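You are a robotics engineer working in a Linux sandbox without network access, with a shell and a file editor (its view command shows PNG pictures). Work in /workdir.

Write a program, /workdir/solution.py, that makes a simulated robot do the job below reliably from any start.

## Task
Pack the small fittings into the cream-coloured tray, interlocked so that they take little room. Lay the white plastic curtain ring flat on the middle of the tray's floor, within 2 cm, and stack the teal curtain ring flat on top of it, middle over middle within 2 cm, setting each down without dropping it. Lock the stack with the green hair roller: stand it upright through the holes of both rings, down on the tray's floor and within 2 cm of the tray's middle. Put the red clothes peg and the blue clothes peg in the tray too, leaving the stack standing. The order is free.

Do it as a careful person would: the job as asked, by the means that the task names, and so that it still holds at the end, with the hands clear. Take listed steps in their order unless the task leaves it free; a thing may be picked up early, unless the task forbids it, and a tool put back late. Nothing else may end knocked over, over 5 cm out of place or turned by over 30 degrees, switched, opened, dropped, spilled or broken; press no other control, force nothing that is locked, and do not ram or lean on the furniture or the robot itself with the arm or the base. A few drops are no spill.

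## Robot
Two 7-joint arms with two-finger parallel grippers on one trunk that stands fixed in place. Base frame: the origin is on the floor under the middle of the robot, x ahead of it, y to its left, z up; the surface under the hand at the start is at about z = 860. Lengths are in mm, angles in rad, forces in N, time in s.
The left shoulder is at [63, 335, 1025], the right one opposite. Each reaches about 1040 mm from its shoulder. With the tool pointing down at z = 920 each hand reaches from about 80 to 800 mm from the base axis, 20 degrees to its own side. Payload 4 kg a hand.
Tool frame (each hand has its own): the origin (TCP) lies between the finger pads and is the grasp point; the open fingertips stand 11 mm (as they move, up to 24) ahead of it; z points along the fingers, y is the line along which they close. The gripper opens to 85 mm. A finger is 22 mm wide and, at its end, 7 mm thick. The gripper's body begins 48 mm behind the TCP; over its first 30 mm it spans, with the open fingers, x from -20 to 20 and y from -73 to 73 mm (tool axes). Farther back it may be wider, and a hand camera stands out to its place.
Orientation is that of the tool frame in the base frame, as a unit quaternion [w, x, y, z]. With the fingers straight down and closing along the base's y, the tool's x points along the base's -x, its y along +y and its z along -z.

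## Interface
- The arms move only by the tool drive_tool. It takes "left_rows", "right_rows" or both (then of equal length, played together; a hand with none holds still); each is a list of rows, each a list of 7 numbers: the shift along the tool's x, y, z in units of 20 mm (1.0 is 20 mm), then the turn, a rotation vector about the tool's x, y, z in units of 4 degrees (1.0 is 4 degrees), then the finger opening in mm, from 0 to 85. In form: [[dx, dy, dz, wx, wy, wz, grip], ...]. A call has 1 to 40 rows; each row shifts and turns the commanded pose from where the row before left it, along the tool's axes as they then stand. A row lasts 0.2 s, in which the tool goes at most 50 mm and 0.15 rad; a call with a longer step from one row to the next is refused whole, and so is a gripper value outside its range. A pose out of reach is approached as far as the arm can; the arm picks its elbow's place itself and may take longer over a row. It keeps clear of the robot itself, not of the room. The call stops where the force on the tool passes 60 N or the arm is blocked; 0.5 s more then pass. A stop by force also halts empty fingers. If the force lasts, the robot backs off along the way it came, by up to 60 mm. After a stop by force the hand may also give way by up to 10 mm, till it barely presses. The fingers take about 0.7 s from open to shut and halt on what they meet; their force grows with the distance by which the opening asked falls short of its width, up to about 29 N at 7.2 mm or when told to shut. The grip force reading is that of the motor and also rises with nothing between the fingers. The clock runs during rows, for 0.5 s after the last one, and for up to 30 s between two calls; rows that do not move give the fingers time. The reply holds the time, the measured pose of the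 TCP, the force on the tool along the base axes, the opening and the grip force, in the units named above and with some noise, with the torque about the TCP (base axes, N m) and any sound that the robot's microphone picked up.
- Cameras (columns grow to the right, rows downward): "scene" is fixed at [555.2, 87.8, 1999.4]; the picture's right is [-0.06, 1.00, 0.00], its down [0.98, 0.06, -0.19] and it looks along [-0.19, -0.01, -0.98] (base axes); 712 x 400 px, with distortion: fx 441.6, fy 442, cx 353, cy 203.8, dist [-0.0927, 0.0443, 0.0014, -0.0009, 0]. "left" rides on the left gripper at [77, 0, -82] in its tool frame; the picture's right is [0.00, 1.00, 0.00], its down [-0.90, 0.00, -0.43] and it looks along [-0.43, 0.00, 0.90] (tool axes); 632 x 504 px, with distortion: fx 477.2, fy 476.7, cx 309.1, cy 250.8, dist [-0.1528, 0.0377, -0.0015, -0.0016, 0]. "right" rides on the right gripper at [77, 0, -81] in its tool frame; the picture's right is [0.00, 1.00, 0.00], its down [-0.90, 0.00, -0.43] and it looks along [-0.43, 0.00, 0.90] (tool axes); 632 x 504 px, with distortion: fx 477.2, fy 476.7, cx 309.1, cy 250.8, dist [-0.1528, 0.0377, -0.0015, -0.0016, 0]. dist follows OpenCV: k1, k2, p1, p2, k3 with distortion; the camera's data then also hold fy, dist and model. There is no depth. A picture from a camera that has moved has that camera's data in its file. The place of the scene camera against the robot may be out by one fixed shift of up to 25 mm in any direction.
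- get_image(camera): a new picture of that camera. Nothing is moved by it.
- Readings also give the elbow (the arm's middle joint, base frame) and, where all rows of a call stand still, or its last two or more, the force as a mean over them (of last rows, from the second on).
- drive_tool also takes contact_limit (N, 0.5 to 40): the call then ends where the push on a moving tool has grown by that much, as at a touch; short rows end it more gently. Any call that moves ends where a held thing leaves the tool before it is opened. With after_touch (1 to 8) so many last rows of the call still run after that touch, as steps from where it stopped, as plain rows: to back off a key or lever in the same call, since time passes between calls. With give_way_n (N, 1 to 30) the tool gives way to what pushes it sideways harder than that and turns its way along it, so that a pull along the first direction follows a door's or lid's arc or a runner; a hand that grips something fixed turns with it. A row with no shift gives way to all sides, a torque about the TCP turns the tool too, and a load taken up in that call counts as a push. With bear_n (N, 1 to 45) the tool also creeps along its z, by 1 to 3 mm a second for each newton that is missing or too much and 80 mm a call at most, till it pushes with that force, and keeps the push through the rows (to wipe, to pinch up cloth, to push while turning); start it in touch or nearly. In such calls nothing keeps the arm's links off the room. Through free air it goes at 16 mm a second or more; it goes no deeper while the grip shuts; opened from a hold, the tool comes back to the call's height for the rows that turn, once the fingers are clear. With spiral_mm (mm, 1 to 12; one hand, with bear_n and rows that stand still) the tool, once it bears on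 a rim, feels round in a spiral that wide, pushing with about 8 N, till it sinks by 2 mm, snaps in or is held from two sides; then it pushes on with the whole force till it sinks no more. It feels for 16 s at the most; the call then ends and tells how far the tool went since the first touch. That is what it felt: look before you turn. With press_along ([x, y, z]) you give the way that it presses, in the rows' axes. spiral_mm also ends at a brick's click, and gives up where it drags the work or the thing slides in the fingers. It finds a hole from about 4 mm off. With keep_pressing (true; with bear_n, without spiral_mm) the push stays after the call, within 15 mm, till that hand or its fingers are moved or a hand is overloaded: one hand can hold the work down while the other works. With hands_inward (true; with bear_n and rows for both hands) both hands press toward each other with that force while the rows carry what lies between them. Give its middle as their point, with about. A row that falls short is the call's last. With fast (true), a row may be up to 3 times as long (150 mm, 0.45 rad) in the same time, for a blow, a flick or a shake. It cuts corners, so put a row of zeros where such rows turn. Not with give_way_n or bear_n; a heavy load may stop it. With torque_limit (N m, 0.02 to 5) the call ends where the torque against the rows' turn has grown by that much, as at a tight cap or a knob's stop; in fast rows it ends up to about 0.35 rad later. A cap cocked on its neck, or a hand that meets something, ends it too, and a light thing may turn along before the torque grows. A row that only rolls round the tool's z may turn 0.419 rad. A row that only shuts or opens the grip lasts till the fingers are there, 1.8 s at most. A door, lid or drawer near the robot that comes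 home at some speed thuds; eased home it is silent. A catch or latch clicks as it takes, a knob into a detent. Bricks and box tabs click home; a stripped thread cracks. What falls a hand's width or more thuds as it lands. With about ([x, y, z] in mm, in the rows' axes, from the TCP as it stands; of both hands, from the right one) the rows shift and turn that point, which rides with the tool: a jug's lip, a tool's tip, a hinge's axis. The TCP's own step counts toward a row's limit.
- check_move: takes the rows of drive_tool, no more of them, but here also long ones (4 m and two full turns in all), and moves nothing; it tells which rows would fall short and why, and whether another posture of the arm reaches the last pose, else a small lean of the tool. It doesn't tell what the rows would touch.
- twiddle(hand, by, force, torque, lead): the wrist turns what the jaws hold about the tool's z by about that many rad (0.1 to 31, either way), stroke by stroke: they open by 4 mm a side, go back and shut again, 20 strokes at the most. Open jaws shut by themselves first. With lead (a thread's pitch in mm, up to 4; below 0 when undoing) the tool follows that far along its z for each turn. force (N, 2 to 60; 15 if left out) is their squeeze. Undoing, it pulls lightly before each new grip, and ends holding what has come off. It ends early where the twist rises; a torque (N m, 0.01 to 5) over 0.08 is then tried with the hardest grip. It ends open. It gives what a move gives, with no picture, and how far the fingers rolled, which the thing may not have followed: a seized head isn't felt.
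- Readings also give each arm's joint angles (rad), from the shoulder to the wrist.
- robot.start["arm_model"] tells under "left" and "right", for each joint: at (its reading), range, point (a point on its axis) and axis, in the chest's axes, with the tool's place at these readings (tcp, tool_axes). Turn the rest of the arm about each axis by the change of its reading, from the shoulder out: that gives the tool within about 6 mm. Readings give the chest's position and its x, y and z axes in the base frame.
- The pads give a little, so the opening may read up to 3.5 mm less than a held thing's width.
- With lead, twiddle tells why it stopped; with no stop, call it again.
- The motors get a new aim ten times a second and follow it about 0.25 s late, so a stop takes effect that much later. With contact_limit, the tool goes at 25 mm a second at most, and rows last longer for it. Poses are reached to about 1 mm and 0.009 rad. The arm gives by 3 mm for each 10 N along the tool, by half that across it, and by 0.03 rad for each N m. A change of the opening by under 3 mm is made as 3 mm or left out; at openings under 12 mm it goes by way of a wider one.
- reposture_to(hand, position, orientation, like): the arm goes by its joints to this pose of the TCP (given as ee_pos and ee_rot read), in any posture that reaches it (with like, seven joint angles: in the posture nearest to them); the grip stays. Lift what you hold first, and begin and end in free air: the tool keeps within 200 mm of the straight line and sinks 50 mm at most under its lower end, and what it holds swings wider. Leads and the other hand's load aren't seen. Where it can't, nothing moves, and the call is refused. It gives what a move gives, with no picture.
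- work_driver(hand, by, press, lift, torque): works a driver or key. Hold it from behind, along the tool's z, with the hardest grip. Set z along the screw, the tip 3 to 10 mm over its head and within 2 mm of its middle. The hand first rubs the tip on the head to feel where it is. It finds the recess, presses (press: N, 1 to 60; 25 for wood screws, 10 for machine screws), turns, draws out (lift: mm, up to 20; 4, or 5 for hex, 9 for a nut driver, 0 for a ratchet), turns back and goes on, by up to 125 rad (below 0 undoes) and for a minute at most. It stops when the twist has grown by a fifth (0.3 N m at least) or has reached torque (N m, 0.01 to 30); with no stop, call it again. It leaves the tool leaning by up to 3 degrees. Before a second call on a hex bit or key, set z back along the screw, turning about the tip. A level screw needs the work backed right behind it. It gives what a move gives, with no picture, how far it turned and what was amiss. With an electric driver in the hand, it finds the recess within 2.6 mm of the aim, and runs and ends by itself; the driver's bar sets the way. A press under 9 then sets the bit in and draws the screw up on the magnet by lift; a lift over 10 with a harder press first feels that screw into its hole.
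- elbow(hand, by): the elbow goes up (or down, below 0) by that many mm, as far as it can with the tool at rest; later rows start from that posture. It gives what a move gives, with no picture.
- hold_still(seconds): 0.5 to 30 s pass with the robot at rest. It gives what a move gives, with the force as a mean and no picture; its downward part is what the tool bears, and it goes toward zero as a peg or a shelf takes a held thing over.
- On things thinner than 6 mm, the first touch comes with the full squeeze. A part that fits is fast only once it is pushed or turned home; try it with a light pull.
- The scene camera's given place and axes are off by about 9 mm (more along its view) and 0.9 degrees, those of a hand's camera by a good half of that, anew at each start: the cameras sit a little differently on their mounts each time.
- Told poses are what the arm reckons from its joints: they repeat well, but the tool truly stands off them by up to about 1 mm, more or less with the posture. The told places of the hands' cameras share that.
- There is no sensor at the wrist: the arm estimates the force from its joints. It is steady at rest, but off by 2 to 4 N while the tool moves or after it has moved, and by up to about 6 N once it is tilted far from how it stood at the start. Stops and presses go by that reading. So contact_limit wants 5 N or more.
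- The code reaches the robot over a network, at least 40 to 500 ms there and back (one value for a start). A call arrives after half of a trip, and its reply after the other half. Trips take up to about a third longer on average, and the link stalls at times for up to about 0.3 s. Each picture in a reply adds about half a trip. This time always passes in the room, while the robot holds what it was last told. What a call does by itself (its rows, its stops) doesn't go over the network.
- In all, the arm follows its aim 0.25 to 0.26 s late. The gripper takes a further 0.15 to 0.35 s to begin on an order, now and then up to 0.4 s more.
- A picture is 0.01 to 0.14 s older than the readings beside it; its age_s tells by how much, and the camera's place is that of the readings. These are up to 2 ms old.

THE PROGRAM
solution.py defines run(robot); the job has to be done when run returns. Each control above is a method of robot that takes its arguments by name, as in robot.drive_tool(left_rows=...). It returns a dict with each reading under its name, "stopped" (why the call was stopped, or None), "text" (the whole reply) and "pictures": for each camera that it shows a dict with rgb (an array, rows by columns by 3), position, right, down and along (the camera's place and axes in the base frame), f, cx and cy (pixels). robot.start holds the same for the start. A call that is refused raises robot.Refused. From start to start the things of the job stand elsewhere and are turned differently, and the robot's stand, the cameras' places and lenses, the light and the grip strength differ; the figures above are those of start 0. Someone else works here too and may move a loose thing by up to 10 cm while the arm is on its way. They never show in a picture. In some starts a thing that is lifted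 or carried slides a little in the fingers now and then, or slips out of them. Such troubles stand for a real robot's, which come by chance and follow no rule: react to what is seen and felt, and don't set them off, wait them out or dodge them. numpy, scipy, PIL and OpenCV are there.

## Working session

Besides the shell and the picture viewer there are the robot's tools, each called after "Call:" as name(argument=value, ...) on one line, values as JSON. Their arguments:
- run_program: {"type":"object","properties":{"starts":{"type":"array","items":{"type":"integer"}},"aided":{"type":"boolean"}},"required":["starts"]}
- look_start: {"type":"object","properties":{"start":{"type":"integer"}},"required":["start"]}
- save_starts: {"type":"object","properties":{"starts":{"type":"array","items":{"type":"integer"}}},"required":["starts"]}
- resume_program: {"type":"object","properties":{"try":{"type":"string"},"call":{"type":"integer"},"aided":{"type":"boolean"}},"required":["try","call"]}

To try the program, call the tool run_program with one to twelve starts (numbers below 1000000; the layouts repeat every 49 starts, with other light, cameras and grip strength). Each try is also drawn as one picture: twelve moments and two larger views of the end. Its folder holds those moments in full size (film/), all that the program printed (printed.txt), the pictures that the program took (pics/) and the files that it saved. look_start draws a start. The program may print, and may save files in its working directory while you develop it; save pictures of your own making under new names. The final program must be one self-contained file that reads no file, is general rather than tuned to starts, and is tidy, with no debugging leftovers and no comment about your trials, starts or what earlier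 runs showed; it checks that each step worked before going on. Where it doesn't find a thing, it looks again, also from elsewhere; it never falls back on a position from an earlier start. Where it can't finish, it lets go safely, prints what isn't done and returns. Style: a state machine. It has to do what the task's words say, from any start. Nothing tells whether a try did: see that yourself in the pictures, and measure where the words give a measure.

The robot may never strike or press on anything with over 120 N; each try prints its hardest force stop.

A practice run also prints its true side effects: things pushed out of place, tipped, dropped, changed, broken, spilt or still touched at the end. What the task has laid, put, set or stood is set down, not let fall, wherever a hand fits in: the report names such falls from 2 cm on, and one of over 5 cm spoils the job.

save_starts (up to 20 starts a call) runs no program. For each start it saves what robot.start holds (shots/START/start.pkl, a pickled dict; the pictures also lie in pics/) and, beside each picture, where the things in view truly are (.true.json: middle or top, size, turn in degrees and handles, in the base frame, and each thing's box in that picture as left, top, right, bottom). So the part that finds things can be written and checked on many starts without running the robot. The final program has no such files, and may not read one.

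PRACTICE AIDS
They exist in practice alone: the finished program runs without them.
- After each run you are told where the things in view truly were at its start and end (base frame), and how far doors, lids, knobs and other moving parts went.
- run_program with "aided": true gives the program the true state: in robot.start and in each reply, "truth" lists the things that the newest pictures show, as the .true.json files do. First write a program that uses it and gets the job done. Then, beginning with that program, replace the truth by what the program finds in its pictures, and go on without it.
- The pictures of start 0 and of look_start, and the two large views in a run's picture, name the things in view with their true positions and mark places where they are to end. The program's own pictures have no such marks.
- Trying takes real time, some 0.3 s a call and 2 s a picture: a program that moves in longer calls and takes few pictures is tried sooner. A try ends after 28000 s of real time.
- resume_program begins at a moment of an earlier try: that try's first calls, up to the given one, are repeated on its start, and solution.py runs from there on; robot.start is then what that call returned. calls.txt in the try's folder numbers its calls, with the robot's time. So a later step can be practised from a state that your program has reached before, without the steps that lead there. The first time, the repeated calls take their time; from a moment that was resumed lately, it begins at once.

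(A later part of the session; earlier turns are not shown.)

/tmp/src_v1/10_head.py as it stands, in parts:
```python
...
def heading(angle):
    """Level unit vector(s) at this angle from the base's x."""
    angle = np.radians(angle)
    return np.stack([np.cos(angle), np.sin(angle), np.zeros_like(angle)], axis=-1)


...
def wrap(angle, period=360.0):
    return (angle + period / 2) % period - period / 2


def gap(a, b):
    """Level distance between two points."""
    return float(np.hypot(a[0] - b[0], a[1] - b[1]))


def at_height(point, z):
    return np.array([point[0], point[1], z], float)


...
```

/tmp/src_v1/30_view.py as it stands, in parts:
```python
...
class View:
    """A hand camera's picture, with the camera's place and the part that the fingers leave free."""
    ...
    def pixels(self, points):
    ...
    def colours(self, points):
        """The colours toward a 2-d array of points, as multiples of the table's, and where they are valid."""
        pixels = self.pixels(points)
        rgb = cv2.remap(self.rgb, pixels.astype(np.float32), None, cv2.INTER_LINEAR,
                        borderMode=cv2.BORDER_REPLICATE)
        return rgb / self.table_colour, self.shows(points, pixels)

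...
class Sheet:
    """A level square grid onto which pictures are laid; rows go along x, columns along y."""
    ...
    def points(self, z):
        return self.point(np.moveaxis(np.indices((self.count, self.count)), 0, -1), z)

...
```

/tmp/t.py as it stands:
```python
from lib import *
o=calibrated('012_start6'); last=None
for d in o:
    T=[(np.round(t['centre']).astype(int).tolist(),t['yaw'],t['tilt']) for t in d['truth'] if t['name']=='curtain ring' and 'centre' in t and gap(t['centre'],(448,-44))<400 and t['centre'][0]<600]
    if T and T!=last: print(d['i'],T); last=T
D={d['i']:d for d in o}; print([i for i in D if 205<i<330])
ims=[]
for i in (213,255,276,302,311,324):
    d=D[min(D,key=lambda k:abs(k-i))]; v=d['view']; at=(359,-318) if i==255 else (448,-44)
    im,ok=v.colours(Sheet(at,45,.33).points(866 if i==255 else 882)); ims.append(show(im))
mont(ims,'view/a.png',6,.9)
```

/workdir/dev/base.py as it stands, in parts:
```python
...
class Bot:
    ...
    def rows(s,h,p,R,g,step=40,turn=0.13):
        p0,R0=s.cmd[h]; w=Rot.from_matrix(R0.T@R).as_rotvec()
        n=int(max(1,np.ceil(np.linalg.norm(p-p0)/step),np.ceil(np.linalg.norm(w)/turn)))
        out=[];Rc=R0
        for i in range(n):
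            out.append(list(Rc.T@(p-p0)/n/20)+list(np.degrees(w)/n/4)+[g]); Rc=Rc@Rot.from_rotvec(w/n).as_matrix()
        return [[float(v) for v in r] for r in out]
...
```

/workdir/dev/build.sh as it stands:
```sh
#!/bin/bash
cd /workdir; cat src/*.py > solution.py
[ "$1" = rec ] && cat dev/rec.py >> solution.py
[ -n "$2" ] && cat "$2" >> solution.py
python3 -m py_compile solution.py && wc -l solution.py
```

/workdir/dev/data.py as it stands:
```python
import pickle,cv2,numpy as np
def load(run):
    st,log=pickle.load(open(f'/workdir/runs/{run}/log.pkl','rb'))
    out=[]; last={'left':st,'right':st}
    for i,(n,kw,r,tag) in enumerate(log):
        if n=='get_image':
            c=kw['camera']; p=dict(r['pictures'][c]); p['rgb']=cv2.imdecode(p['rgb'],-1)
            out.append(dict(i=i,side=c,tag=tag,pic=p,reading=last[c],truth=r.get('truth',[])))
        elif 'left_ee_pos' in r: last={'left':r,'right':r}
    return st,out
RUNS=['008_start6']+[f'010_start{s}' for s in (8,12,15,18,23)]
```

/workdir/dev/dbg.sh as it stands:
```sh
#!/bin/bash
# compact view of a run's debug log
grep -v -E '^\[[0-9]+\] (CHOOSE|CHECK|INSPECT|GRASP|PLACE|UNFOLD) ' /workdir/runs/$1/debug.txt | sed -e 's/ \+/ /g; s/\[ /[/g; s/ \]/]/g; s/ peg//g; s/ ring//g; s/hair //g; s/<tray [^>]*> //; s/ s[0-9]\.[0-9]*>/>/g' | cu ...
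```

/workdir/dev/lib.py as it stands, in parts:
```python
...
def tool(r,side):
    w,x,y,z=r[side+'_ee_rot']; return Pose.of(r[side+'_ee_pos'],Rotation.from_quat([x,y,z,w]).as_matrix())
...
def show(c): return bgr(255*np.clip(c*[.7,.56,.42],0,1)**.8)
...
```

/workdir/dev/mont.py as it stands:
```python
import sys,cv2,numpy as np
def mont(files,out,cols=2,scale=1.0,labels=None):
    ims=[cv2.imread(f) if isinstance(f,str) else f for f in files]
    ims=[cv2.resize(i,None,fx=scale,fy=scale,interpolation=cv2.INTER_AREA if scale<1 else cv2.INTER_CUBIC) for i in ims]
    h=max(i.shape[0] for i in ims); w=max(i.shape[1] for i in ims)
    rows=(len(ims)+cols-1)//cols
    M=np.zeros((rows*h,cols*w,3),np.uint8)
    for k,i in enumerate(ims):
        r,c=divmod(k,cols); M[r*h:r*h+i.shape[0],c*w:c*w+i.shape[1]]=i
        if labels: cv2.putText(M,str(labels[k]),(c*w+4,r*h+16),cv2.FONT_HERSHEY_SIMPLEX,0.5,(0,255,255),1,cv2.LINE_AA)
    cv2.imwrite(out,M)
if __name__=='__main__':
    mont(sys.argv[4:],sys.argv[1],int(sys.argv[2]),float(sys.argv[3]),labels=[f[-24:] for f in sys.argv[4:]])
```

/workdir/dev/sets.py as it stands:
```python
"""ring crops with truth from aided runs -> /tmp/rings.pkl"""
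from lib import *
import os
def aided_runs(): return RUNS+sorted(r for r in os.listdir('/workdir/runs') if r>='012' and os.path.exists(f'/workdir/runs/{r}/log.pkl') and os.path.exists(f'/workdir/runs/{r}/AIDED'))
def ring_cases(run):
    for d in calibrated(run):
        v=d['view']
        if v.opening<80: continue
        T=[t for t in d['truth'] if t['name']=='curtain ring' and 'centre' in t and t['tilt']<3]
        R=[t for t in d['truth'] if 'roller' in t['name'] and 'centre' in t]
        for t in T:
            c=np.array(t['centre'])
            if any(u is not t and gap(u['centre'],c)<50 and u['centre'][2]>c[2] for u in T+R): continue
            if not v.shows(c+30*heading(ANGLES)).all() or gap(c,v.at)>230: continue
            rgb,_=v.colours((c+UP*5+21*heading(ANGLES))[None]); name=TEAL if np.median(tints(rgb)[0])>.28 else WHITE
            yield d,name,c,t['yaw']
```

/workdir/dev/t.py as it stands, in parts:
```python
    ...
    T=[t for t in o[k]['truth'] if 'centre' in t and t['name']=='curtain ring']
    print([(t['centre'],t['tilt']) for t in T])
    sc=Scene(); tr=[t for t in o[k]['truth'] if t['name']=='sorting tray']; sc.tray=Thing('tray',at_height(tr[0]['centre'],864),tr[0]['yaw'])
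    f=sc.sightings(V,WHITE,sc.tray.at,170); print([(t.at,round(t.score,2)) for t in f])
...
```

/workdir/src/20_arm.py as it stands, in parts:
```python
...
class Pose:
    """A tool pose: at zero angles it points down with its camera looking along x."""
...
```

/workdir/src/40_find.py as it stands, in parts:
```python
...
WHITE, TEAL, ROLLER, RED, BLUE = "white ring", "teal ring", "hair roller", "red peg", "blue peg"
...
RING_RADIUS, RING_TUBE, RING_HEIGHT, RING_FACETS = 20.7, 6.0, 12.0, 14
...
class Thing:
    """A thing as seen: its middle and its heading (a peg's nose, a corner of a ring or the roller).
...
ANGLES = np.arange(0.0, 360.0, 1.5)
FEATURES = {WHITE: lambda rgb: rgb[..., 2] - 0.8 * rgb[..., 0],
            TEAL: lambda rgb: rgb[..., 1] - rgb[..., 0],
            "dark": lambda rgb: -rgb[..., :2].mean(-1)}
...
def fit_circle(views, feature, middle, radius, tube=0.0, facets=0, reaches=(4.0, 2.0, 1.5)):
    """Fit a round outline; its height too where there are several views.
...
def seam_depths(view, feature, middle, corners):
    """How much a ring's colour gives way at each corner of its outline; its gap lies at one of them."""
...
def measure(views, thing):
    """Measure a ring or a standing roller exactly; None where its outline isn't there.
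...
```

View /workdir/view/a.png

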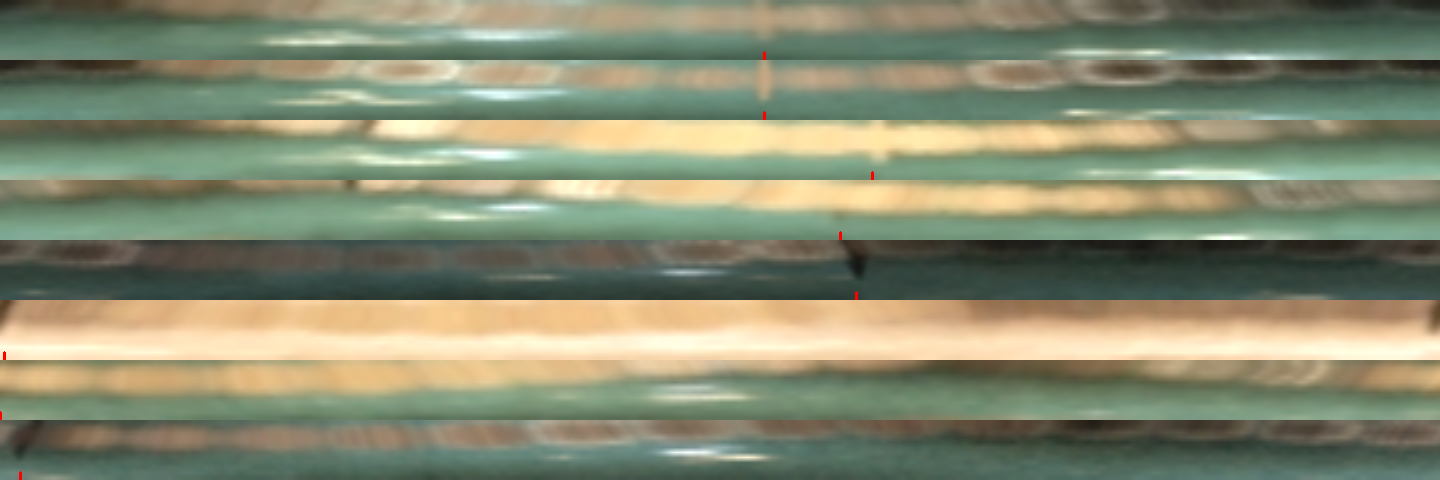

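```bash
cd /workdir; sed -i "s/at_height(tr\[0\]\['centre'\],864),tr\[0\]\['yaw'\]/at_height(T[0]['centre'],864),0/" dev/t.py; sed -i "s/^    print(\[(t\['centre'\],t\['tilt'\]) for t in T\])/    T.sort(key=lambda t:gap(t['centre'],V[0].tool.at)); print([(t['centre'],t['tilt']) for t in T])/" dev/t.py; dev/py dev/t.py
```

```text
[([447.0, -43.0, 870.0], 0), ([672.0, 77.0, 866.0], 0)]
[(array([445., -41., 870.]), 0.45), (array([445., -41., 870.]), 0.43), (array([444., -42., 870.]), 0.43)]
(7.0,) Circle(middle=array([445.01, -41.54, 872.74]), corner=1.0433426148127334, swell=-3.973036367162428, share=0.44166666666666665)
(7.0, 4.0) Circle(middle=array([444.8 , -41.55, 872.05]), corner=0.36731411473451664, swell=-4.2431709396395, share=0.44166666666666665)
(7.0, 4.0, 2.0) Circle(middle=array([444.67, -41.72, 871.98]), corner=-1.9436031826280558, swell=-4.422693795727091, share=0.5208333333333334)
(7.0, 4.0, 2.0, 1.5) Circle(middle=array([444.58, -41.78, 871.85]), corner=-2.8028063540752357, swell=-4.530490808512572, share=0.5597222222222222)
from truth Circle(middle=array([447.37, -43.06, 868.46]), corner=-2.378198471521275, swell=-0.2163877876179015, share=0.7069444444444445)
[([304.0, 53.0, 870.0], 0), ([440.0, 199.0, 866.0], 0)]
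[(array([302.,  55., 870.]), 0.44), (array([302.,  55., 870.]), 0.43), (array([301.,  54., 870.]), 0.42)]
(7.0,) Circle(middle=array([302.07,  53.3 , 875.31]), corner=2.2570661565517858, swell=-3.670723372323303, share=0.39305555555555555)
(7.0, 4.0) Circle(middle=array([301.96,  53.43, 874.44]), corner=1.545334224071116, swell=-3.922899134427548, share=0.4111111111111111)
(7.0, 4.0, 2.0) Circle(middle=array([301.64,  53.6 , 873.71]), corner=0.5053462935618516, swell=-4.098979166059359, share=0.6486111111111111)
(7.0, 4.0, 2.0, 1.5) Circle(middle=array([301.41,  53.77, 873.12]), corner=0.8373867242058708, swell=-4.17568727757911, share=0.6513888888888889)
from truth Circle(middle=array([304.01,  52.  , 871.2 ]), corner=1.2502626149512746, swell=-0.48408358310946875, share=0.5319444444444444)
```

View /workdir/view/a.png

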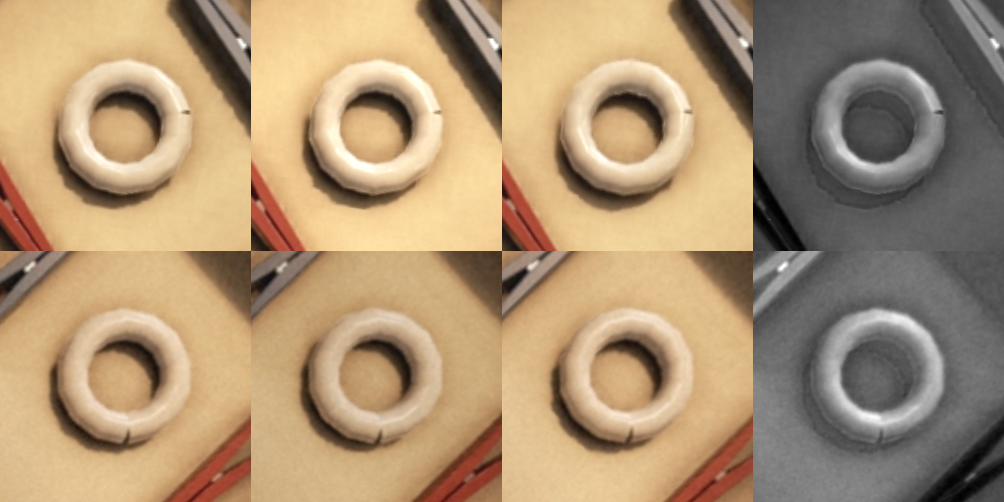

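```bash
cd /workdir; cat > dev/t.py <<'EOF'
from sets import *
import random
cases=[]
for run in aided_runs():
    L=[(run,d,c,y) for d,n,c,y in ring_cases(run) if n==WHITE]
    cases+=L
    print(run,len(L))
out=[]
for run,d,c,y in cases:
    v=d['view']; px=v.pixels(c)
    out.append((run,d['i'],v,c,y))
# slim: store views with uint8 rgb
S=[]
for run,i,v,c,y in out:
    w=copy(v); w.rgb=np.uint8(v.rgb-8); S.append((run,i,{k:x for k,x in w.__dict__.items() if k!='tool'},(v.tool.at,v.tool.yaw,v.tool.pitch,v.tool.roll),c,y))
pickle.dump(S,open('/tmp/white.pkl','wb'))
EOF
time dev/py dev/t.py
cat > dev/white.py <<'EOF'
from lib import *
def whites():
    for run,i,dd,t,c,y in pickle.load(open('/tmp/white.pkl','rb')):
        v=View.__new__(View); v.__dict__.update(dd); v.rgb=v.rgb.astype('f4')+8; v.tool=Pose(*t); yield run,i,v,c,y
EOF
cat > dev/t.py <<'EOF'
from white import *
W=list(whites()); print(len(W)); rows=[]
pick=W[::max(1,len(W)//12)][:12]
F=[lambda r:r[...,2]-.8*r[...,0], lambda r:np.log(r[...,2]/r[...,0]), lambda r:r[...,2]]
for run,i,v,c,y in pick:
    sh=Sheet(c,40,.64); rgb,ok=v.colours(sh.points(c[2])); col=[show(rgb)]
    for f in F:
        ft=f(rgb); col.append(cv2.cvtColor(np.uint8(255*(ft-ft.min())/np.ptp(ft)),cv2.COLOR_GRAY2BGR))
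    rows.append(np.vstack(col))
cv2.imwrite('view/a.png',np.hstack(rows))
EOF
dev/py dev/t.py
```

```text
008_start6 0
010_start8 0
010_start12 0
010_start15 0
010_start18 0
010_start23 0
012_start0 14
012_start12 23
012_start25 10
012_start6 20
67
real	0m4.712s
user	0m3.971s
sys	0m0.919s
```

View /workdir/view/a.png

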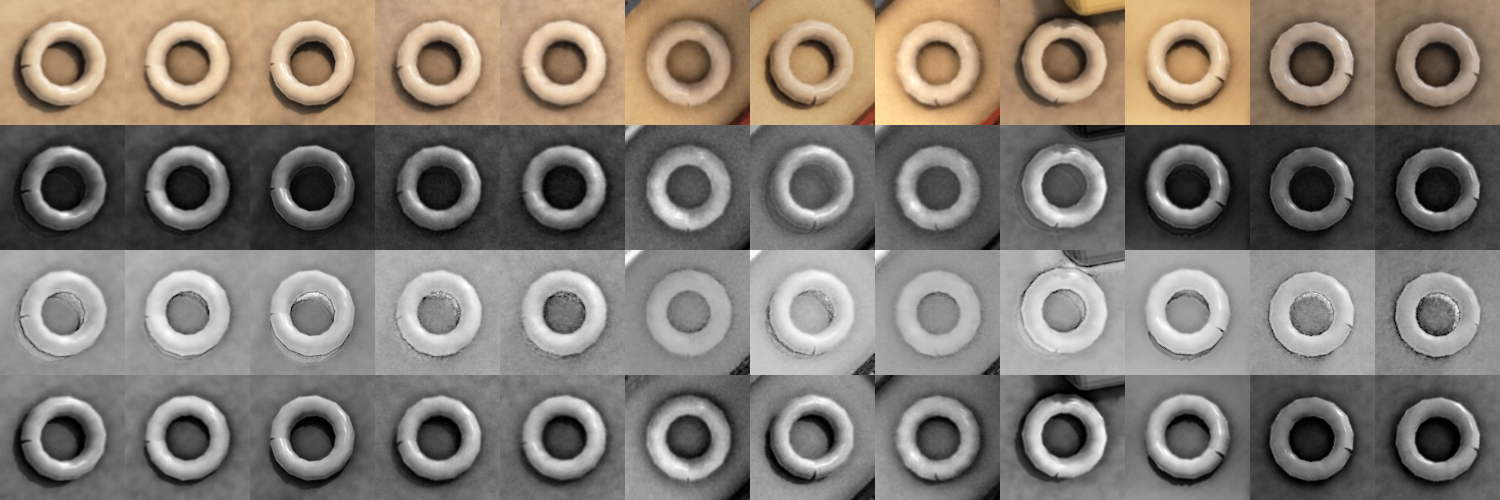

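```bash
cd /workdir; cat > dev/t.py <<'EOF'
from white import *
W=list(whites())
L=np.log
F={'lin':lambda r:r[...,2]-.8*r[...,0],
   'ratio':lambda r:L(r[...,2]/r[...,0]),
   'r+.15b':lambda r:L(r[...,2]/r[...,0])+.15*L(r[...,2]),
   'r+.3b':lambda r:L(r[...,2]/r[...,0])+.3*L(r[...,2]),
   'r+.6b':lambda r:L(r[...,2]/r[...,0])+.6*L(r[...,2]),
   'b-r':lambda r:r[...,2]-r[...,0],
   'sqrt':lambda r:r[...,2]**.5-.85*r[...,0]**.5,
   'b':lambda r:r[...,2]}
rng=np.random.default_rng(0); offs=[at_height(4*heading(a),0) for a in (0,90,180,270)]
for k,f in F.items():
    bad=0;E=[];S=[];SW=[];A=[]
    for run,i,v,c,y in W:
        for o in offs:
            r=fit_circle([v],f,c+o,RING_RADIUS,RING_TUBE,RING_FACETS,(7.,4.,2.,1.5))
            if r.share<.4 or abs(r.swell)>1.5 or gap(r.middle,c)>2.5: bad+=1
            else: E.append((r.middle-c)[:2]);S.append(r.share);SW.append(r.swell);A.append(wrap(r.corner-y,360/14))
    print(k,bad,np.std(E,0),np.percentile(S,[5,50]),np.percentile(SW,[5,50,95]),np.percentile(np.abs(A),[50,95,100]))
EOF
dev/py dev/t.py
```

```text
lin 21 [0.67 0.45] [0.76 0.95] [-0.47 -0.22 -0.03] [0.3  1.16 2.4 ]
ratio 0 [0.63 0.5 ] [0.82 0.95] [-0.18  0.06  0.26] [0.34 0.85 1.14]
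r+.15b 0 [0.63 0.5 ] [0.8  0.96] [-0.19  0.03  0.23] [0.34 0.88 1.26]
r+.3b 0 [0.63 0.51] [0.78 0.96] [-0.21  0.01  0.21] [0.34 1.03 1.31]
r+.6b 0 [0.63 0.51] [0.75 0.95] [-0.23 -0.03  0.18] [0.3  1.03 1.33]
b-r 29 [0.7  0.46] [0.62 0.85] [-0.72 -0.23 -0.01] [0.32 1.11 2.55]
sqrt 0 [0.64 0.49] [0.83 0.97] [-0.3  -0.08  0.09] [0.28 0.8  1.06]
b 1 [0.64 0.49] [0.77 0.95] [-0.5  -0.25 -0.05] [0.33 1.01 1.14]
```

```bash
cd /workdir; cat > dev/t.py <<'EOF'
from white import *
import lib
W=list(whites())
for k,f in {'lin':lambda r:r[...,2]-.8*r[...,0],'sqrt':lambda r:r[...,2]**.5-.85*r[...,0]**.5,'sqrt.8':lambda r:r[...,2]**.5-.8*r[...,0]**.5,'sqrt.7':lambda r:r[...,2]**.5-.7*r[...,0]**.5}.items():
    FEATURES[WHITE]=f; bad=0; wrong=0; M=[]
    for run,i,v,c,y in W:
      for a in (0,120,240):
        m=measure([v],Thing(WHITE,c+4*heading(a)))
        if m is None: bad+=1; continue
        if abs(wrap(m.yaw-y))>5: wrong+=1
        cs=(m.yaw+np.arange(14)*360/14)%360; d=seam_depths(v,f,m.at,cs); M.append((d[0],d[1:].max()))
    M=np.array(M); print(k,bad,wrong,np.percentile(M[:,0],[0,10,50]),np.percentile(M[:,1],[50,90,100]),(M[:,0]-M[:,1]).min())
EOF
dev/py dev/t.py
```

```text
lin 18 0 [0.12 0.22 0.56] [0.04 0.09 0.15] 0.08017352
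sqrt 0 0 [0.09 0.19 0.47] [0.03 0.07 0.1 ] 0.057589967
sqrt.8 0 0 [0.08 0.17 0.44] [0.03 0.06 0.08] 0.054511774
sqrt.7 0 0 [0.06 0.15 0.39] [0.02 0.05 0.06] 0.047672905
```

```bash
cd /workdir; sed -i 's/FEATURES = {WHITE: lambda rgb: rgb\[..., 2\] - 0.8 \* rgb\[..., 0\],/FEATURES = {WHITE: lambda rgb: np.sqrt(rgb[..., 2]) - 0.85 * np.sqrt(rgb[..., 0]),/' src/40_find.py; grep -n -A2 '^FEATURES' src/40_find.py; dev/build.sh rec; dev/py dev/idtest.py 012_start6 012_start12
```

```text
144:FEATURES = {WHITE: lambda rgb: np.sqrt(rgb[..., 2]) - 0.85 * np.sqrt(rgb[..., 0]),
145-            TEAL: lambda rgb: rgb[..., 1] - rgb[..., 0],
146-            "dark": lambda rgb: -rgb[..., :2].mean(-1)}
1682 solution.py
012_start6 298 ODD white ring [448. -46. 876.] [ 1.3 -0.7 -5.6] 6 False 0.15
012_start6 420 MISS curtain ring [461. -32. 870.]
012_start6 435 MISS curtain ring [461. -32. 870.]
012_start6 red :26 z1.0 a1.5 blue:25 z1.0 a1.6 whit:24 z5.6 a2.0 teal:22 z5.9 a2.1
012_start12 354 ODD white ring [304.  53. 882.] [-0.2  1.1  0.5] -4 False 0.16
012_start12 red :20 z3.0 a1.2 blue:17 z1.0 a0.7 whit:9 z4.7 a2.2 teal:15 z3.5 a1.5 hair:4 z2.5 a0.9
```

Call:
run_program(starts=[6,1,2,3,4,16], aided=true)

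```text
start 6: the program ran to its end; ended at 472 s after 277 calls; force stops 0; side effects: none; picture: runs/013_start6/film.png
truly, at the start (base frame, mm): curtain ring middle [318.0, -445.0, 866.0], turned 72.0 degrees; sorting tray top [447.0, -45.0, 864.0], turned -144.0 degrees; curtain ring middle [672.0, 77.0, 866.0], turned -146.0 degrees; hair roller middle [280.0, 237.0, 891.0], turned 100.0 degrees; clothes peg middle [333.0, -575.0, 866.0], turned 45.0 degrees; sorting tray middle [447.0, -45.0, 882.0], turned -144.0 degrees; clothes peg middle [402.0, -374.0, 866.0], turned 156.0 degrees; peg jaw middle [396.0, -381.0, 866.0], turned to -0.0 degrees (shut 0.0, open 18.0); peg jaw middle [329.0, -568.0, 866.0], turned to -0.0 degrees (shut 0.0, open 18.0); bath sponge middle [580.0, -250.0, 876.0]; rechargeable battery middle [630.0, -75.0, 885.0], turned -90.0 degrees; rechargeable battery middle [650.0, -43.0, 885.0], turned -90.0 degrees; rechargeable battery middle [630.0, -139.0, 885.0], turned -90.0 degrees; rechargeable battery middle [650.0, -107.0, 885.0], turned -90.0 degrees; electric toothbrush middle [700.0, -130.0, 971.0], turned -90.0 degrees
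truly, at the end (base frame, mm): curtain ring middle [448.0, -45.0, 870.0], turned 101.0 degrees; sorting tray top [447.0, -45.0, 864.0], turned -144.0 degrees; curtain ring middle [448.0, -45.0, 882.0], turned -139.0 degrees; hair roller middle [448.0, -44.0, 895.0], turned 101.0 degrees; clothes peg middle [482.0, -94.0, 870.0], turned 35.0 degrees; sorting tray middle [447.0, -45.0, 882.0], turned -144.0 degrees; clothes peg middle [413.0, 7.0, 870.0], turned -143.0 degrees; teal gel nail stand middle [580.0, 450.0, 873.0], turned -90.0 degrees; nail polish bottle middle [610.0, 350.0, 896.0], turned -70.0 degrees; bath sponge middle [580.0, -250.0, 876.0]
truly, parts that move: peg jaw turns from 0 (shut) to 18 (open) degrees: -0 at the start, -0 to -0 on the way, -0 at the end; peg jaw turns from 0 (shut) to 18 (open) degrees: -0 at the start, -0 to -0 on the way, -0 at the end; wax warmer dial turns from 0 (shut) to 240 (open) degrees: 0 at the start, 0 to 0 on the way, 0 at the end; peg jaw turns from 0 (shut) to 18 (open) degrees: -0 at the start, -0 to -0 on the way, -0 at the end; water flosser switch turns from 0 (shut) to 20 (open) degrees: -0 at the start, -0 to -0 on the way, -0 at the end; battery charger switch turns from 0 (shut) to 20 (open) degrees: 0 at the start, 0 to 0 on the way, 0 at the end; peg jaw turns from 0 (shut) to 18 (open) degrees: -0 at the start, -0 to -0 on the way, -0 at the end; peg jaw turns from 0 (shut) to 18 (open) degrees: -0 at the start, -0 to -0 on the way, -0 at the end
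Done: the stack is locked and both pegs are in the tray.

start 1: the program ran to its end; ended at 507 s after 292 calls; force stops 0; side effects: none; picture: runs/013_start1/film.png
truly, at the start (base frame, mm): curtain ring middle [422.0, -316.0, 866.0], turned 177.0 degrees; sorting tray top [444.0, -173.0, 864.0], turned -77.0 degrees; curtain ring middle [569.0, 299.0, 866.0], turned -26.0 degrees; hair roller middle [336.0, 92.0, 891.0], turned -117.0 degrees; clothes peg middle [319.0, -470.0, 866.0], turned 28.0 degrees; sorting tray middle [444.0, -173.0, 882.0], turned -77.0 degrees; clothes peg middle [442.0, -557.0, 866.0], turned -68.0 degrees; peg jaw middle [317.0, -462.0, 866.0], turned to -0.0 degrees (shut 0.0, open 18.0); rechargeable battery middle [680.0, -96.0, 885.0], turned -90.0 degrees; rechargeable battery middle [700.0, -64.0, 885.0], turned -90.0 degrees; rechargeable battery middle [680.0, -160.0, 885.0], turned -90.0 degrees; rechargeable battery middle [700.0, -128.0, 885.0], turned -90.0 degrees; electric toothbrush middle [750.0, -130.0, 971.0], turned -90.0 degrees; peg jaw middle [450.0, -556.0, 866.0], turned to -0.0 degrees (shut 0.0, open 18.0); bath sponge middle [630.0, -250.0, 876.0]; wax tin middle [670.0, 250.0, 895.0], turned -90.0 degrees
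truly, at the end (base frame, mm): curtain ring middle [442.0, -173.0, 870.0], turned -21.0 degrees; sorting tray top [444.0, -173.0, 864.0], turned -77.0 degrees; curtain ring middle [442.0, -173.0, 882.0], turned -81.0 degrees; hair roller middle [443.0, -173.0, 895.0], turned -141.0 degrees; clothes peg middle [393.0, -184.0, 870.0], turned 103.0 degrees; sorting tray middle [444.0, -173.0, 882.0], turned -77.0 degrees; clothes peg middle [493.0, -159.0, 870.0], turned -77.0 degrees; peg jaw middle [385.0, -184.0, 870.0], turned to -0.0 degrees (shut 0.0, open 18.0); peg jaw middle [501.0, -159.0, 870.0], turned to -0.0 degrees (shut 0.0, open 18.0); teal gel nail stand middle [630.0, 450.0, 873.0], turned -90.0 degrees
truly, parts that move: peg jaw turns from 0 (shut) to 18 (open) degrees: -0 at the start, -0 to -0 on the way, -0 at the end; peg jaw turns from 0 (shut) to 18 (open) degrees: -0 at the start, -0 to -0 on the way, -0 at the end; wax warmer dial turns from 0 (shut) to 240 (open) degrees: 0 at the start, 0 to 0 on the way, 0 at the end; peg jaw turns from 0 (shut) to 18 (open) degrees: -0 at the start, -0 to -0 on the way, -0 at the end; battery charger switch turns from 0 (shut) to 20 (open) degrees: 0 at the start, 0 to 0 on the way, 0 at the end; peg jaw turns from 0 (shut) to 18 (open) degrees: -0 at the start, -0 to -0 on the way, -0 at the end; peg jaw turns from 0 (shut) to 18 (open) degrees: -0 at the start, -0 to -0 on the way, -0 at the end; peg jaw turns from 0 (shut) to 18 (open) degrees: -0 at the start, -0 to -0 on the way, -0 at the end
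grasp, hair roller: the grip reads 0.0 mm
Done: the stack is locked and both pegs are in the tray.

start 2: the program ran to its end; ended at 834 s after 497 calls; force stops 0; side effects: none; picture: runs/013_start2/film.png
truly, at the start (base frame, mm): curtain ring middle [493.0, -444.0, 866.0], turned -96.0 degrees; sorting tray top [397.0, -56.0, 864.0], turned 112.0 degrees; curtain ring middle [668.0, 207.0, 866.0], turned 173.0 degrees; hair roller middle [420.0, 442.0, 891.0], turned 151.0 degrees; clothes peg middle [448.0, -327.0, 866.0], turned 141.0 degrees; sorting tray middle [397.0, -56.0, 882.0], turned 112.0 degrees; clothes peg middle [308.0, -252.0, 866.0], turned -81.0 degrees; peg jaw middle [316.0, -252.0, 866.0], turned to -0.0 degrees (shut 0.0, open 18.0); peg jaw middle [441.0, -332.0, 866.0], turned to -0.0 degrees (shut 0.0, open 18.0); bath sponge middle [580.0, -200.0, 876.0]; rechargeable battery middle [630.0, 39.0, 885.0], turned -90.0 degrees; electric toothbrush middle [700.0, -80.0, 971.0], turned -90.0 degrees; rechargeable battery middle [630.0, -25.0, 885.0], turned -90.0 degrees; rechargeable battery middle [650.0, 71.0, 885.0], turned -90.0 degrees; rechargeable battery middle [650.0, 7.0, 885.0], turned -90.0 degrees; wax tin middle [620.0, 300.0, 895.0], turned -90.0 degrees
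truly, at the end (base frame, mm): curtain ring middle [398.0, -57.0, 870.0], turned -19.0 degrees; sorting tray top [397.0, -56.0, 864.0], turned 112.0 degrees; curtain ring middle [398.0, -58.0, 882.0], turned -19.0 degrees; hair roller middle [398.0, -58.0, 895.0], turned 102.0 degrees; clothes peg middle [453.0, -34.0, 870.0], turned 112.0 degrees; sorting tray middle [397.0, -56.0, 882.0], turned 112.0 degrees; clothes peg middle [340.0, -76.0, 870.0], turned -69.0 degrees; teal gel nail stand middle [580.0, 500.0, 873.0], turned -90.0 degrees; nail polish bottle middle [610.0, 400.0, 896.0], turned -70.0 degrees; peg jaw middle [349.0, -75.0, 870.0], turned to -0.0 degrees (shut 0.0, open 18.0); wax tin middle [620.0, 300.0, 895.0], turned -90.0 degrees
truly, parts that move: peg jaw turns from 0 (shut) to 18 (open) degrees: -0 at the start, -0 to -0 on the way, -0 at the end; peg jaw turns from 0 (shut) to 18 (open) degrees: -0 at the start, -0 to -0 on the way, -0 at the end; wax warmer dial turns from 0 (shut) to 240 (open) degrees: 0 at the start, 0 to 0 on the way, 0 at the end; water flosser switch turns from 0 (shut) to 20 (open) degrees: -0 at the start, -0 to -0 on the way, -0 at the end; peg jaw turns from 0 (shut) to 18 (open) degrees: -0 at the start, -0 to -0 on the way, -0 at the end; peg jaw turns from 0 (shut) to 18 (open) degrees: -0 at the start, -0 to -0 on the way, -0 at the end; peg jaw turns from 0 (shut) to 18 (open) degrees: -0 at the start, -0 to -0 on the way, -0 at the end; battery charger switch turns from 0 (shut) to 20 (open) degrees: 0 at the start, 0 to 0 on the way, 0 at the end
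grasp, hair roller: the grip reads 0.0 mm
grasp, hair roller: the grip reads 0.0 mm
Done: the stack is locked and both pegs are in the tray.

start 3: the program ran to its end; ended at 523 s after 294 calls; force stops 0; side effects: none; picture: runs/013_start3/film.png
truly, at the start (base frame, mm): curtain ring middle [512.0, -554.0, 866.0], turned -154.0 degrees; sorting tray top [509.0, -80.0, 864.0], turned -155.0 degrees; curtain ring middle [544.0, 120.0, 866.0], turned 111.0 degrees; hair roller middle [354.0, -66.0, 891.0], turned -27.0 degrees; clothes peg middle [330.0, -333.0, 866.0], turned 112.0 degrees; sorting tray middle [509.0, -80.0, 882.0], turned -155.0 degrees; clothes peg middle [345.0, -508.0, 866.0], turned -74.0 degrees; peg jaw middle [353.0, -508.0, 866.0], turned to -0.0 degrees (shut 0.0, open 18.0); peg jaw middle [322.0, -335.0, 866.0], turned to -0.0 degrees (shut 0.0, open 18.0); rechargeable battery middle [680.0, -89.0, 885.0], turned -90.0 degrees; rechargeable battery middle [700.0, -57.0, 885.0], turned -90.0 degrees; bath sponge middle [630.0, -300.0, 876.0]; rechargeable battery middle [680.0, -153.0, 885.0], turned -90.0 degrees; rechargeable battery middle [700.0, -121.0, 885.0], turned -90.0 degrees; wax tin middle [670.0, 200.0, 895.0], turned -90.0 degrees; electric toothbrush middle [750.0, -180.0, 971.0], turned -90.0 degrees
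truly, at the end (base frame, mm): curtain ring middle [508.0, -79.0, 870.0], turned -100.0 degrees; sorting tray top [509.0, -80.0, 864.0], turned -155.0 degrees; curtain ring middle [508.0, -79.0, 882.0], turned 80.0 degrees; hair roller middle [509.0, -79.0, 895.0], turned -40.0 degrees; clothes peg middle [484.0, -24.0, 870.0], turned -153.0 degrees; sorting tray middle [509.0, -80.0, 882.0], turned -155.0 degrees; clothes peg middle [534.0, -134.0, 870.0], turned 24.0 degrees; teal gel nail stand middle [630.0, 400.0, 873.0], turned -90.0 degrees
truly, parts that move: peg jaw turns from 0 (shut) to 18 (open) degrees: -0 at the start, -0 to -0 on the way, -0 at the end; peg jaw turns from 0 (shut) to 18 (open) degrees: -0 at the start, -0 to -0 on the way, -0 at the end; peg jaw turns from 0 (shut) to 18 (open) degrees: -0 at the start, -0 to -0 on the way, -0 at the end; wax warmer dial turns from 0 (shut) to 240 (open) degrees: 0 at the start, 0 to 0 on the way, 0 at the end; water flosser switch turns from 0 (shut) to 20 (open) degrees: -0 at the start, -0 to -0 on the way, -0 at the end; battery charger switch turns from 0 (shut) to 20 (open) degrees: 0 at the start, 0 to 0 on the way, 0 at the end; peg jaw turns from 0 (shut) to 18 (open) degrees: -0 at the start, -0 to -0 on the way, -0 at the end; peg jaw turns from 0 (shut) to 18 (open) degrees: -0 at the start, -0 to -0 on the way, -0 at the end
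grasp, blue peg: the grip reads 0.0 mm
grasp, hair roller: no grasp leaves room for the hand
Done: the stack is locked and both pegs are in the tray.

start 4: the program ran to its end; ended at 801 s after 403 calls; force stops 0; side effects: none; picture: runs/013_start4/film.png
truly, at the start (base frame, mm): curtain ring middle [579.0, 22.0, 866.0], turned -13.0 degrees; sorting tray top [398.0, -130.0, 864.0], turned 149.0 degrees; curtain ring middle [516.0, 493.0, 866.0], turned -61.0 degrees; hair roller middle [384.0, 529.0, 891.0], turned 144.0 degrees; clothes peg middle [441.0, -335.0, 866.0], turned 44.0 degrees; sorting tray middle [398.0, -130.0, 882.0], turned 149.0 degrees; clothes peg middle [261.0, -289.0, 866.0], turned -20.0 degrees; bath sponge middle [580.0, -200.0, 876.0]; peg jaw middle [437.0, -328.0, 866.0], turned to -0.0 degrees (shut 0.0, open 18.0); electric toothbrush middle [700.0, -80.0, 971.0], turned -90.0 degrees; peg jaw middle [266.0, -282.0, 866.0], turned to -0.0 degrees (shut 0.0, open 18.0); rechargeable battery middle [630.0, 31.0, 885.0], turned -90.0 degrees; rechargeable battery middle [650.0, 63.0, 885.0], turned -90.0 degrees; rechargeable battery middle [630.0, 95.0, 885.0], turned -90.0 degrees; rechargeable battery middle [650.0, 127.0, 885.0], turned -90.0 degrees; wax tin middle [620.0, 300.0, 895.0], turned -90.0 degrees
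truly, at the end (base frame, mm): curtain ring middle [395.0, -131.0, 870.0], turned 23.0 degrees; sorting tray top [398.0, -130.0, 864.0], turned 149.0 degrees; curtain ring middle [395.0, -132.0, 882.0], turned -157.0 degrees; hair roller middle [395.0, -132.0, 895.0], turned 83.0 degrees; clothes peg middle [426.0, -80.0, 870.0], turned 148.0 degrees; sorting tray middle [398.0, -130.0, 882.0], turned 149.0 degrees; clothes peg middle [261.0, -289.0, 866.0], turned -20.0 degrees; peg jaw middle [266.0, -282.0, 866.0], turned to -0.0 degrees (shut 0.0, open 18.0); teal gel nail stand middle [580.0, 500.0, 873.0], turned -90.0 degrees; nail polish bottle middle [610.0, 400.0, 896.0], turned -70.0 degrees; wax tin middle [620.0, 300.0, 895.0], turned -90.0 degrees; peg jaw middle [420.0, -86.0, 870.0], turned to -0.0 degrees (shut 0.0, open 18.0)
truly, parts that move: peg jaw turns from 0 (shut) to 18 (open) degrees: -0 at the start, -0 to -0 on the way, -0 at the end; peg jaw turns from 0 (shut) to 18 (open) degrees: -0 at the start, -0 to -0 on the way, -0 at the end; wax warmer dial turns from 0 (shut) to 240 (open) degrees: 0 at the start, 0 to 0 on the way, 0 at the end; water flosser switch turns from 0 (shut) to 20 (open) degrees: -0 at the start, -0 to -0 on the way, -0 at the end; peg jaw turns from 0 (shut) to 18 (open) degrees: -0 at the start, -0 to -0 on the way, -0 at the end; peg jaw turns from 0 (shut) to 18 (open) degrees: -0 at the start, -0 to -0 on the way, -0 at the end; peg jaw turns from 0 (shut) to 18 (open) degrees: -0 at the start, -0 to -0 on the way, -0 at the end; battery charger switch turns from 0 (shut) to 20 (open) degrees: 0 at the start, 0 to 0 on the way, 0 at the end
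inspect, blue peg: stopped in row 3 (right hand): the arm was blocked (upper arm on something outside); the commanded pose is now the measured one
grasp, blue peg: stopped in row 9 (right hand): the arm was blocked (upper arm on something outside); the commanded pose is now the measured one
Not done: blue peg

start 16: the program ran to its end; ended at 768 s after 396 calls; force stops 0; side effects: none; picture: runs/013_start16/film.png
truly, at the start (base frame, mm): curtain ring middle [679.0, -2.0, 866.0], turned -103.0 degrees; sorting tray top [406.0, 129.0, 864.0], turned -143.0 degrees; curtain ring middle [508.0, 607.0, 866.0], turned 16.0 degrees; hair roller middle [271.0, 471.0, 891.0], turned 167.0 degrees; clothes peg middle [591.0, -97.0, 866.0], turned -21.0 degrees; sorting tray middle [406.0, 129.0, 882.0], turned -143.0 degrees; clothes peg middle [276.0, -165.0, 866.0], turned 1.0 degrees; nail polish bottle middle [610.0, 400.0, 896.0], turned -70.0 degrees; wax tin middle [620.0, 300.0, 895.0], turned -90.0 degrees; teal gel nail stand middle [580.0, 500.0, 873.0], turned -90.0 degrees; nail polish bottle middle [670.0, 420.0, 896.0], turned -90.0 degrees; glass cloth middle [652.0, -432.0, 863.0], its own corners [[534.0, -326.0, 863.0], [544.0, -543.0, 863.0], [763.0, -534.0, 863.0], [754.0, -317.0, 863.0]], 100% lying open; rechargeable battery middle [650.0, 228.0, 885.0], turned -90.0 degrees; rechargeable battery middle [630.0, 196.0, 885.0], turned -90.0 degrees; wax warmer dial middle [723.0, 290.0, 903.0], turned to 0.0 degrees (shut 0.0, open 240.0); rechargeable battery middle [650.0, 164.0, 885.0], turned -90.0 degrees
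truly, at the end (base frame, mm): curtain ring middle [406.0, 127.0, 870.0], turned -80.0 degrees; sorting tray top [406.0, 129.0, 864.0], turned -144.0 degrees; curtain ring middle [406.0, 128.0, 882.0], turned -19.0 degrees; hair roller middle [406.0, 127.0, 895.0], turned 101.0 degrees; clothes peg middle [437.0, 87.0, 870.0], turned -143.0 degrees; sorting tray middle [406.0, 129.0, 882.0], turned -144.0 degrees; clothes peg middle [374.0, 169.0, 870.0], turned 35.0 degrees; peg jaw middle [371.0, 177.0, 870.0], turned to -0.0 degrees (shut 0.0, open 18.0); teal gel nail stand middle [580.0, 500.0, 873.0], turned -90.0 degrees; nail polish bottle middle [610.0, 400.0, 896.0], turned -70.0 degrees; wax tin middle [620.0, 300.0, 895.0], turned -90.0 degrees
truly, parts that move: wax warmer dial turns from 0 (shut) to 240 (open) degrees: 0 at the start, 0 to 0 on the way, 0 at the end; peg jaw turns from 0 (shut) to 18 (open) degrees: -0 at the start, -0 to -0 on the way, -0 at the end; peg jaw turns from 0 (shut) to 18 (open) degrees: -0 at the start, -0 to -0 on the way, -0 at the end; peg jaw turns from 0 (shut) to 18 (open) degrees: -0 at the start, -0 to -0 on the way, -0 at the end; water flosser switch turns from 0 (shut) to 20 (open) degrees: -0 at the start, -0 to -0 on the way, -0 at the end; battery charger switch turns from 0 (shut) to 20 (open) degrees: 0 at the start, 0 to 0 on the way, 0 at the end; charger contact spring slides from 0 (shut) to 5 (open) mm: -0 at the start, -0 to -0 on the way, -0 at the end; peg jaw turns from 0 (shut) to 18 (open) degrees: -0 at the start, -0 to -0 on the way, -0 at the end
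grasp, blue peg: the grip reads 0.0 mm
Done: the stack is locked and both pegs are in the tray.
```

```bash
cd /workdir; for d in runs/013_*; do touch $d/AIDED; done; dev/dbg.sh 013_start4 150; cat dev/lg.py
```

```text
[9] SURVEY None
[37] wall -589.00 <teal [515.9 493.3 866.] y0> <white [578.4 23.4 866.] y0> <blue [261. -286.6 867.] y340> <roller [382.9 529.3 891.] y0> <red [438.3 
[44] tray 
[53] grasp <red [437.1 -334.6 867.] y44> ([446.5 -325.6 887.3] y-136 p0 r0) o30 room19
[57] width 12.30
[58] placing <red [426.4 -83.2 870.] y149> ([415.4 -76.5 890.8] y-31 p0 r0) o22 room5
[63] set down 0.70 12.30
[73] tray <red [425.2 -84. 870.] y149> 
[75] trouble stopped in row 3 (right hand): the arm was blocked (upper arm on something outside); the commanded pose is now the measured one
[75] RECOVER blue
[82] tray <red [425.1 -84.2 870.] y149> 
[91] trouble stopped in row 9 (right hand): the arm was blocked (upper arm on something outside); the commanded pose is now the measured one
[91] RECOVER blue
[98] tray <red [424.5 -83.3 870.] y149> 
[105] SURVEY blue
[143] wall -589.00 <teal [515.9 493.3 866.] y0> <white [578.4 23.4 866.] y0> <blue [262.8 -287. 867.] y341> <roller [382.9 529.3 891.] y0> <red [424.5
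[150] tray <red [424.8 -84.4 870.] y149> missing=blue
[150] SURVEY blue
[180] wall -589.00 <teal [515.9 493.3 866.] y0> <white [578.4 23.4 866.] y0> <blue [261. -286.4 867.] y340> <roller [382.9 529.3 891.] y0> <red [424.8
[187] tray <red [424.6 -84.3 870.] y149> 
[194] SURVEY blue
[228] wall -589.00 <teal [515.9 493.3 866.] y0> <white [578.4 23.4 866.] y0> <blue [261. -286.4 867.] y340> <roller [382.9 529.3 891.] y0> <red [424.6
[235] tray <red [424.8 -84.7 870.] y149> missing=blue
[249] grasp <white [578.4 21.9 866.] y347> ([578.4 21.9 883.3] y167 p0 r0) o64 room12
[253] width 46.80
[254] placing <white [397.4 -131.3 870.] y20> ([397.5 -131.3 886.8] y-160 p0 r0) o56 room13
[259] set down 0.30 46.80
[271] tray <white [397.3 -133.1 870.] y20> <red [424.7 -84.5 870.] y149> missing=blue
[282] grasp <teal [514.9 493.3 866.] y299> ([514.9 493.3 883.3] y179 p0 r0) o64 room22
[286] width 46.80
[287] placing <teal [397.3 -133.1 882.] y200> ([397.3 -133.3 899.1] y80 p0 r0) o56 room23
[290] aim [-1.2 1.6 0.] 0.21
[295] set down 0.10 46.80
[307] tray <teal [395.4 -134.5 882.] y143> <white [396.2 -131.5 870.] y20> <red [424.7 -84.4 870.] y149> missing=blue
[307] SQUARE roller
[311] pinch 46.80 [-0.4 0.4 -0.5] 5.38
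[317] pinch 46.80 [-0.6 0.6 -0.8] 16.15
[323] pinch 46.80 [-0.7 0.5 -1.4] 17.07
[332] tray <teal [394.5 -133. 882.] y20> <white [395.8 -133. 870.] y143> <red [423.2 -86.7 870.] y148> missing=blue
[344] grasp <roller [382.9 529.3 891.] y-13> ([382.9 529.3 923.9] y107 p0 r0) o42 room4
[348] width 27.60
[352] grasp <roller [381.9 528.9 891.] y9> ([381.9 528.9 923.9] y129 p0 r0) o42 room8
[356] width 26.80
[360] grasp <roller [381.6 528.6 891.] y23> ([381.6 528.6 923.9] y143 p0 r0) o42 room5
[364] width 24.10
[365] INSERT roller
[365] placing <roller [394.5 -133. 895.] y320> ([394.5 -132.7 927.3] y80 p0 r0) o33 room45
[368] aim [-0.8 1.9 0.] 3.02
[368] held 0.87
[368] foot [1. 1.2 -0.5]
[372] try [0. 0.] [-0.7 0.1 24.3]
[376] try [0.4 0.] [-0.2 0.5 24.5]
[382] try [0.6 -0.4] [0.4 -0.7 0.5]
[393] tray <teal [395. -133.7 882.] y101> <white [395.8 -133. 870.] y143> <roller [394.7 -133.6 895.] y330> <red [423.1 -86.9 870.] y148> 
[400] FINISH blue
import pickle,sys,numpy as np
from scipy.spatial.transform import Rotation as R
def yaw(q):
    w,x,y,z=q; return R.from_matrix(R.from_quat([x,y,z,w]).as_matrix()@np.diag([-1,1,-1.])).as_euler('ZYX',degrees=True).round(1)
if __name__=='__main__':
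    st,log=pickle.load(open(f'/workdir/runs/{sys.argv[1]}/log.pkl','rb'))
    a,b=int(sys.argv[2]),int(sys.argv[3])
    for s in ('left','right'): print('start',s,st[s+'_ee_pos'],yaw(st[s+'_ee_rot']),st[s+'_joint angles'],st[s+'_elbow'])
    for i,(n,kw,r,tag) in list(enumerate(log))[a:b]:
        if n=='get_image': print(i,n,kw,tag); continue
        s=kw.get('hand') or ('left' if 'left_rows' in kw else 'right')
        print(i,n,s,len(kw.get(s+'_rows',[])),round(r['t'],1),np.round(r[s+'_ee_pos'],1),yaw(r[s+'_ee_rot']),np.round(r[s+'_joint angles'],2),np.round(r[s+'_elbow']),r[s+'_width'],np.round(r[s+'_contact_force'],1),r['stopped'] or '')
```

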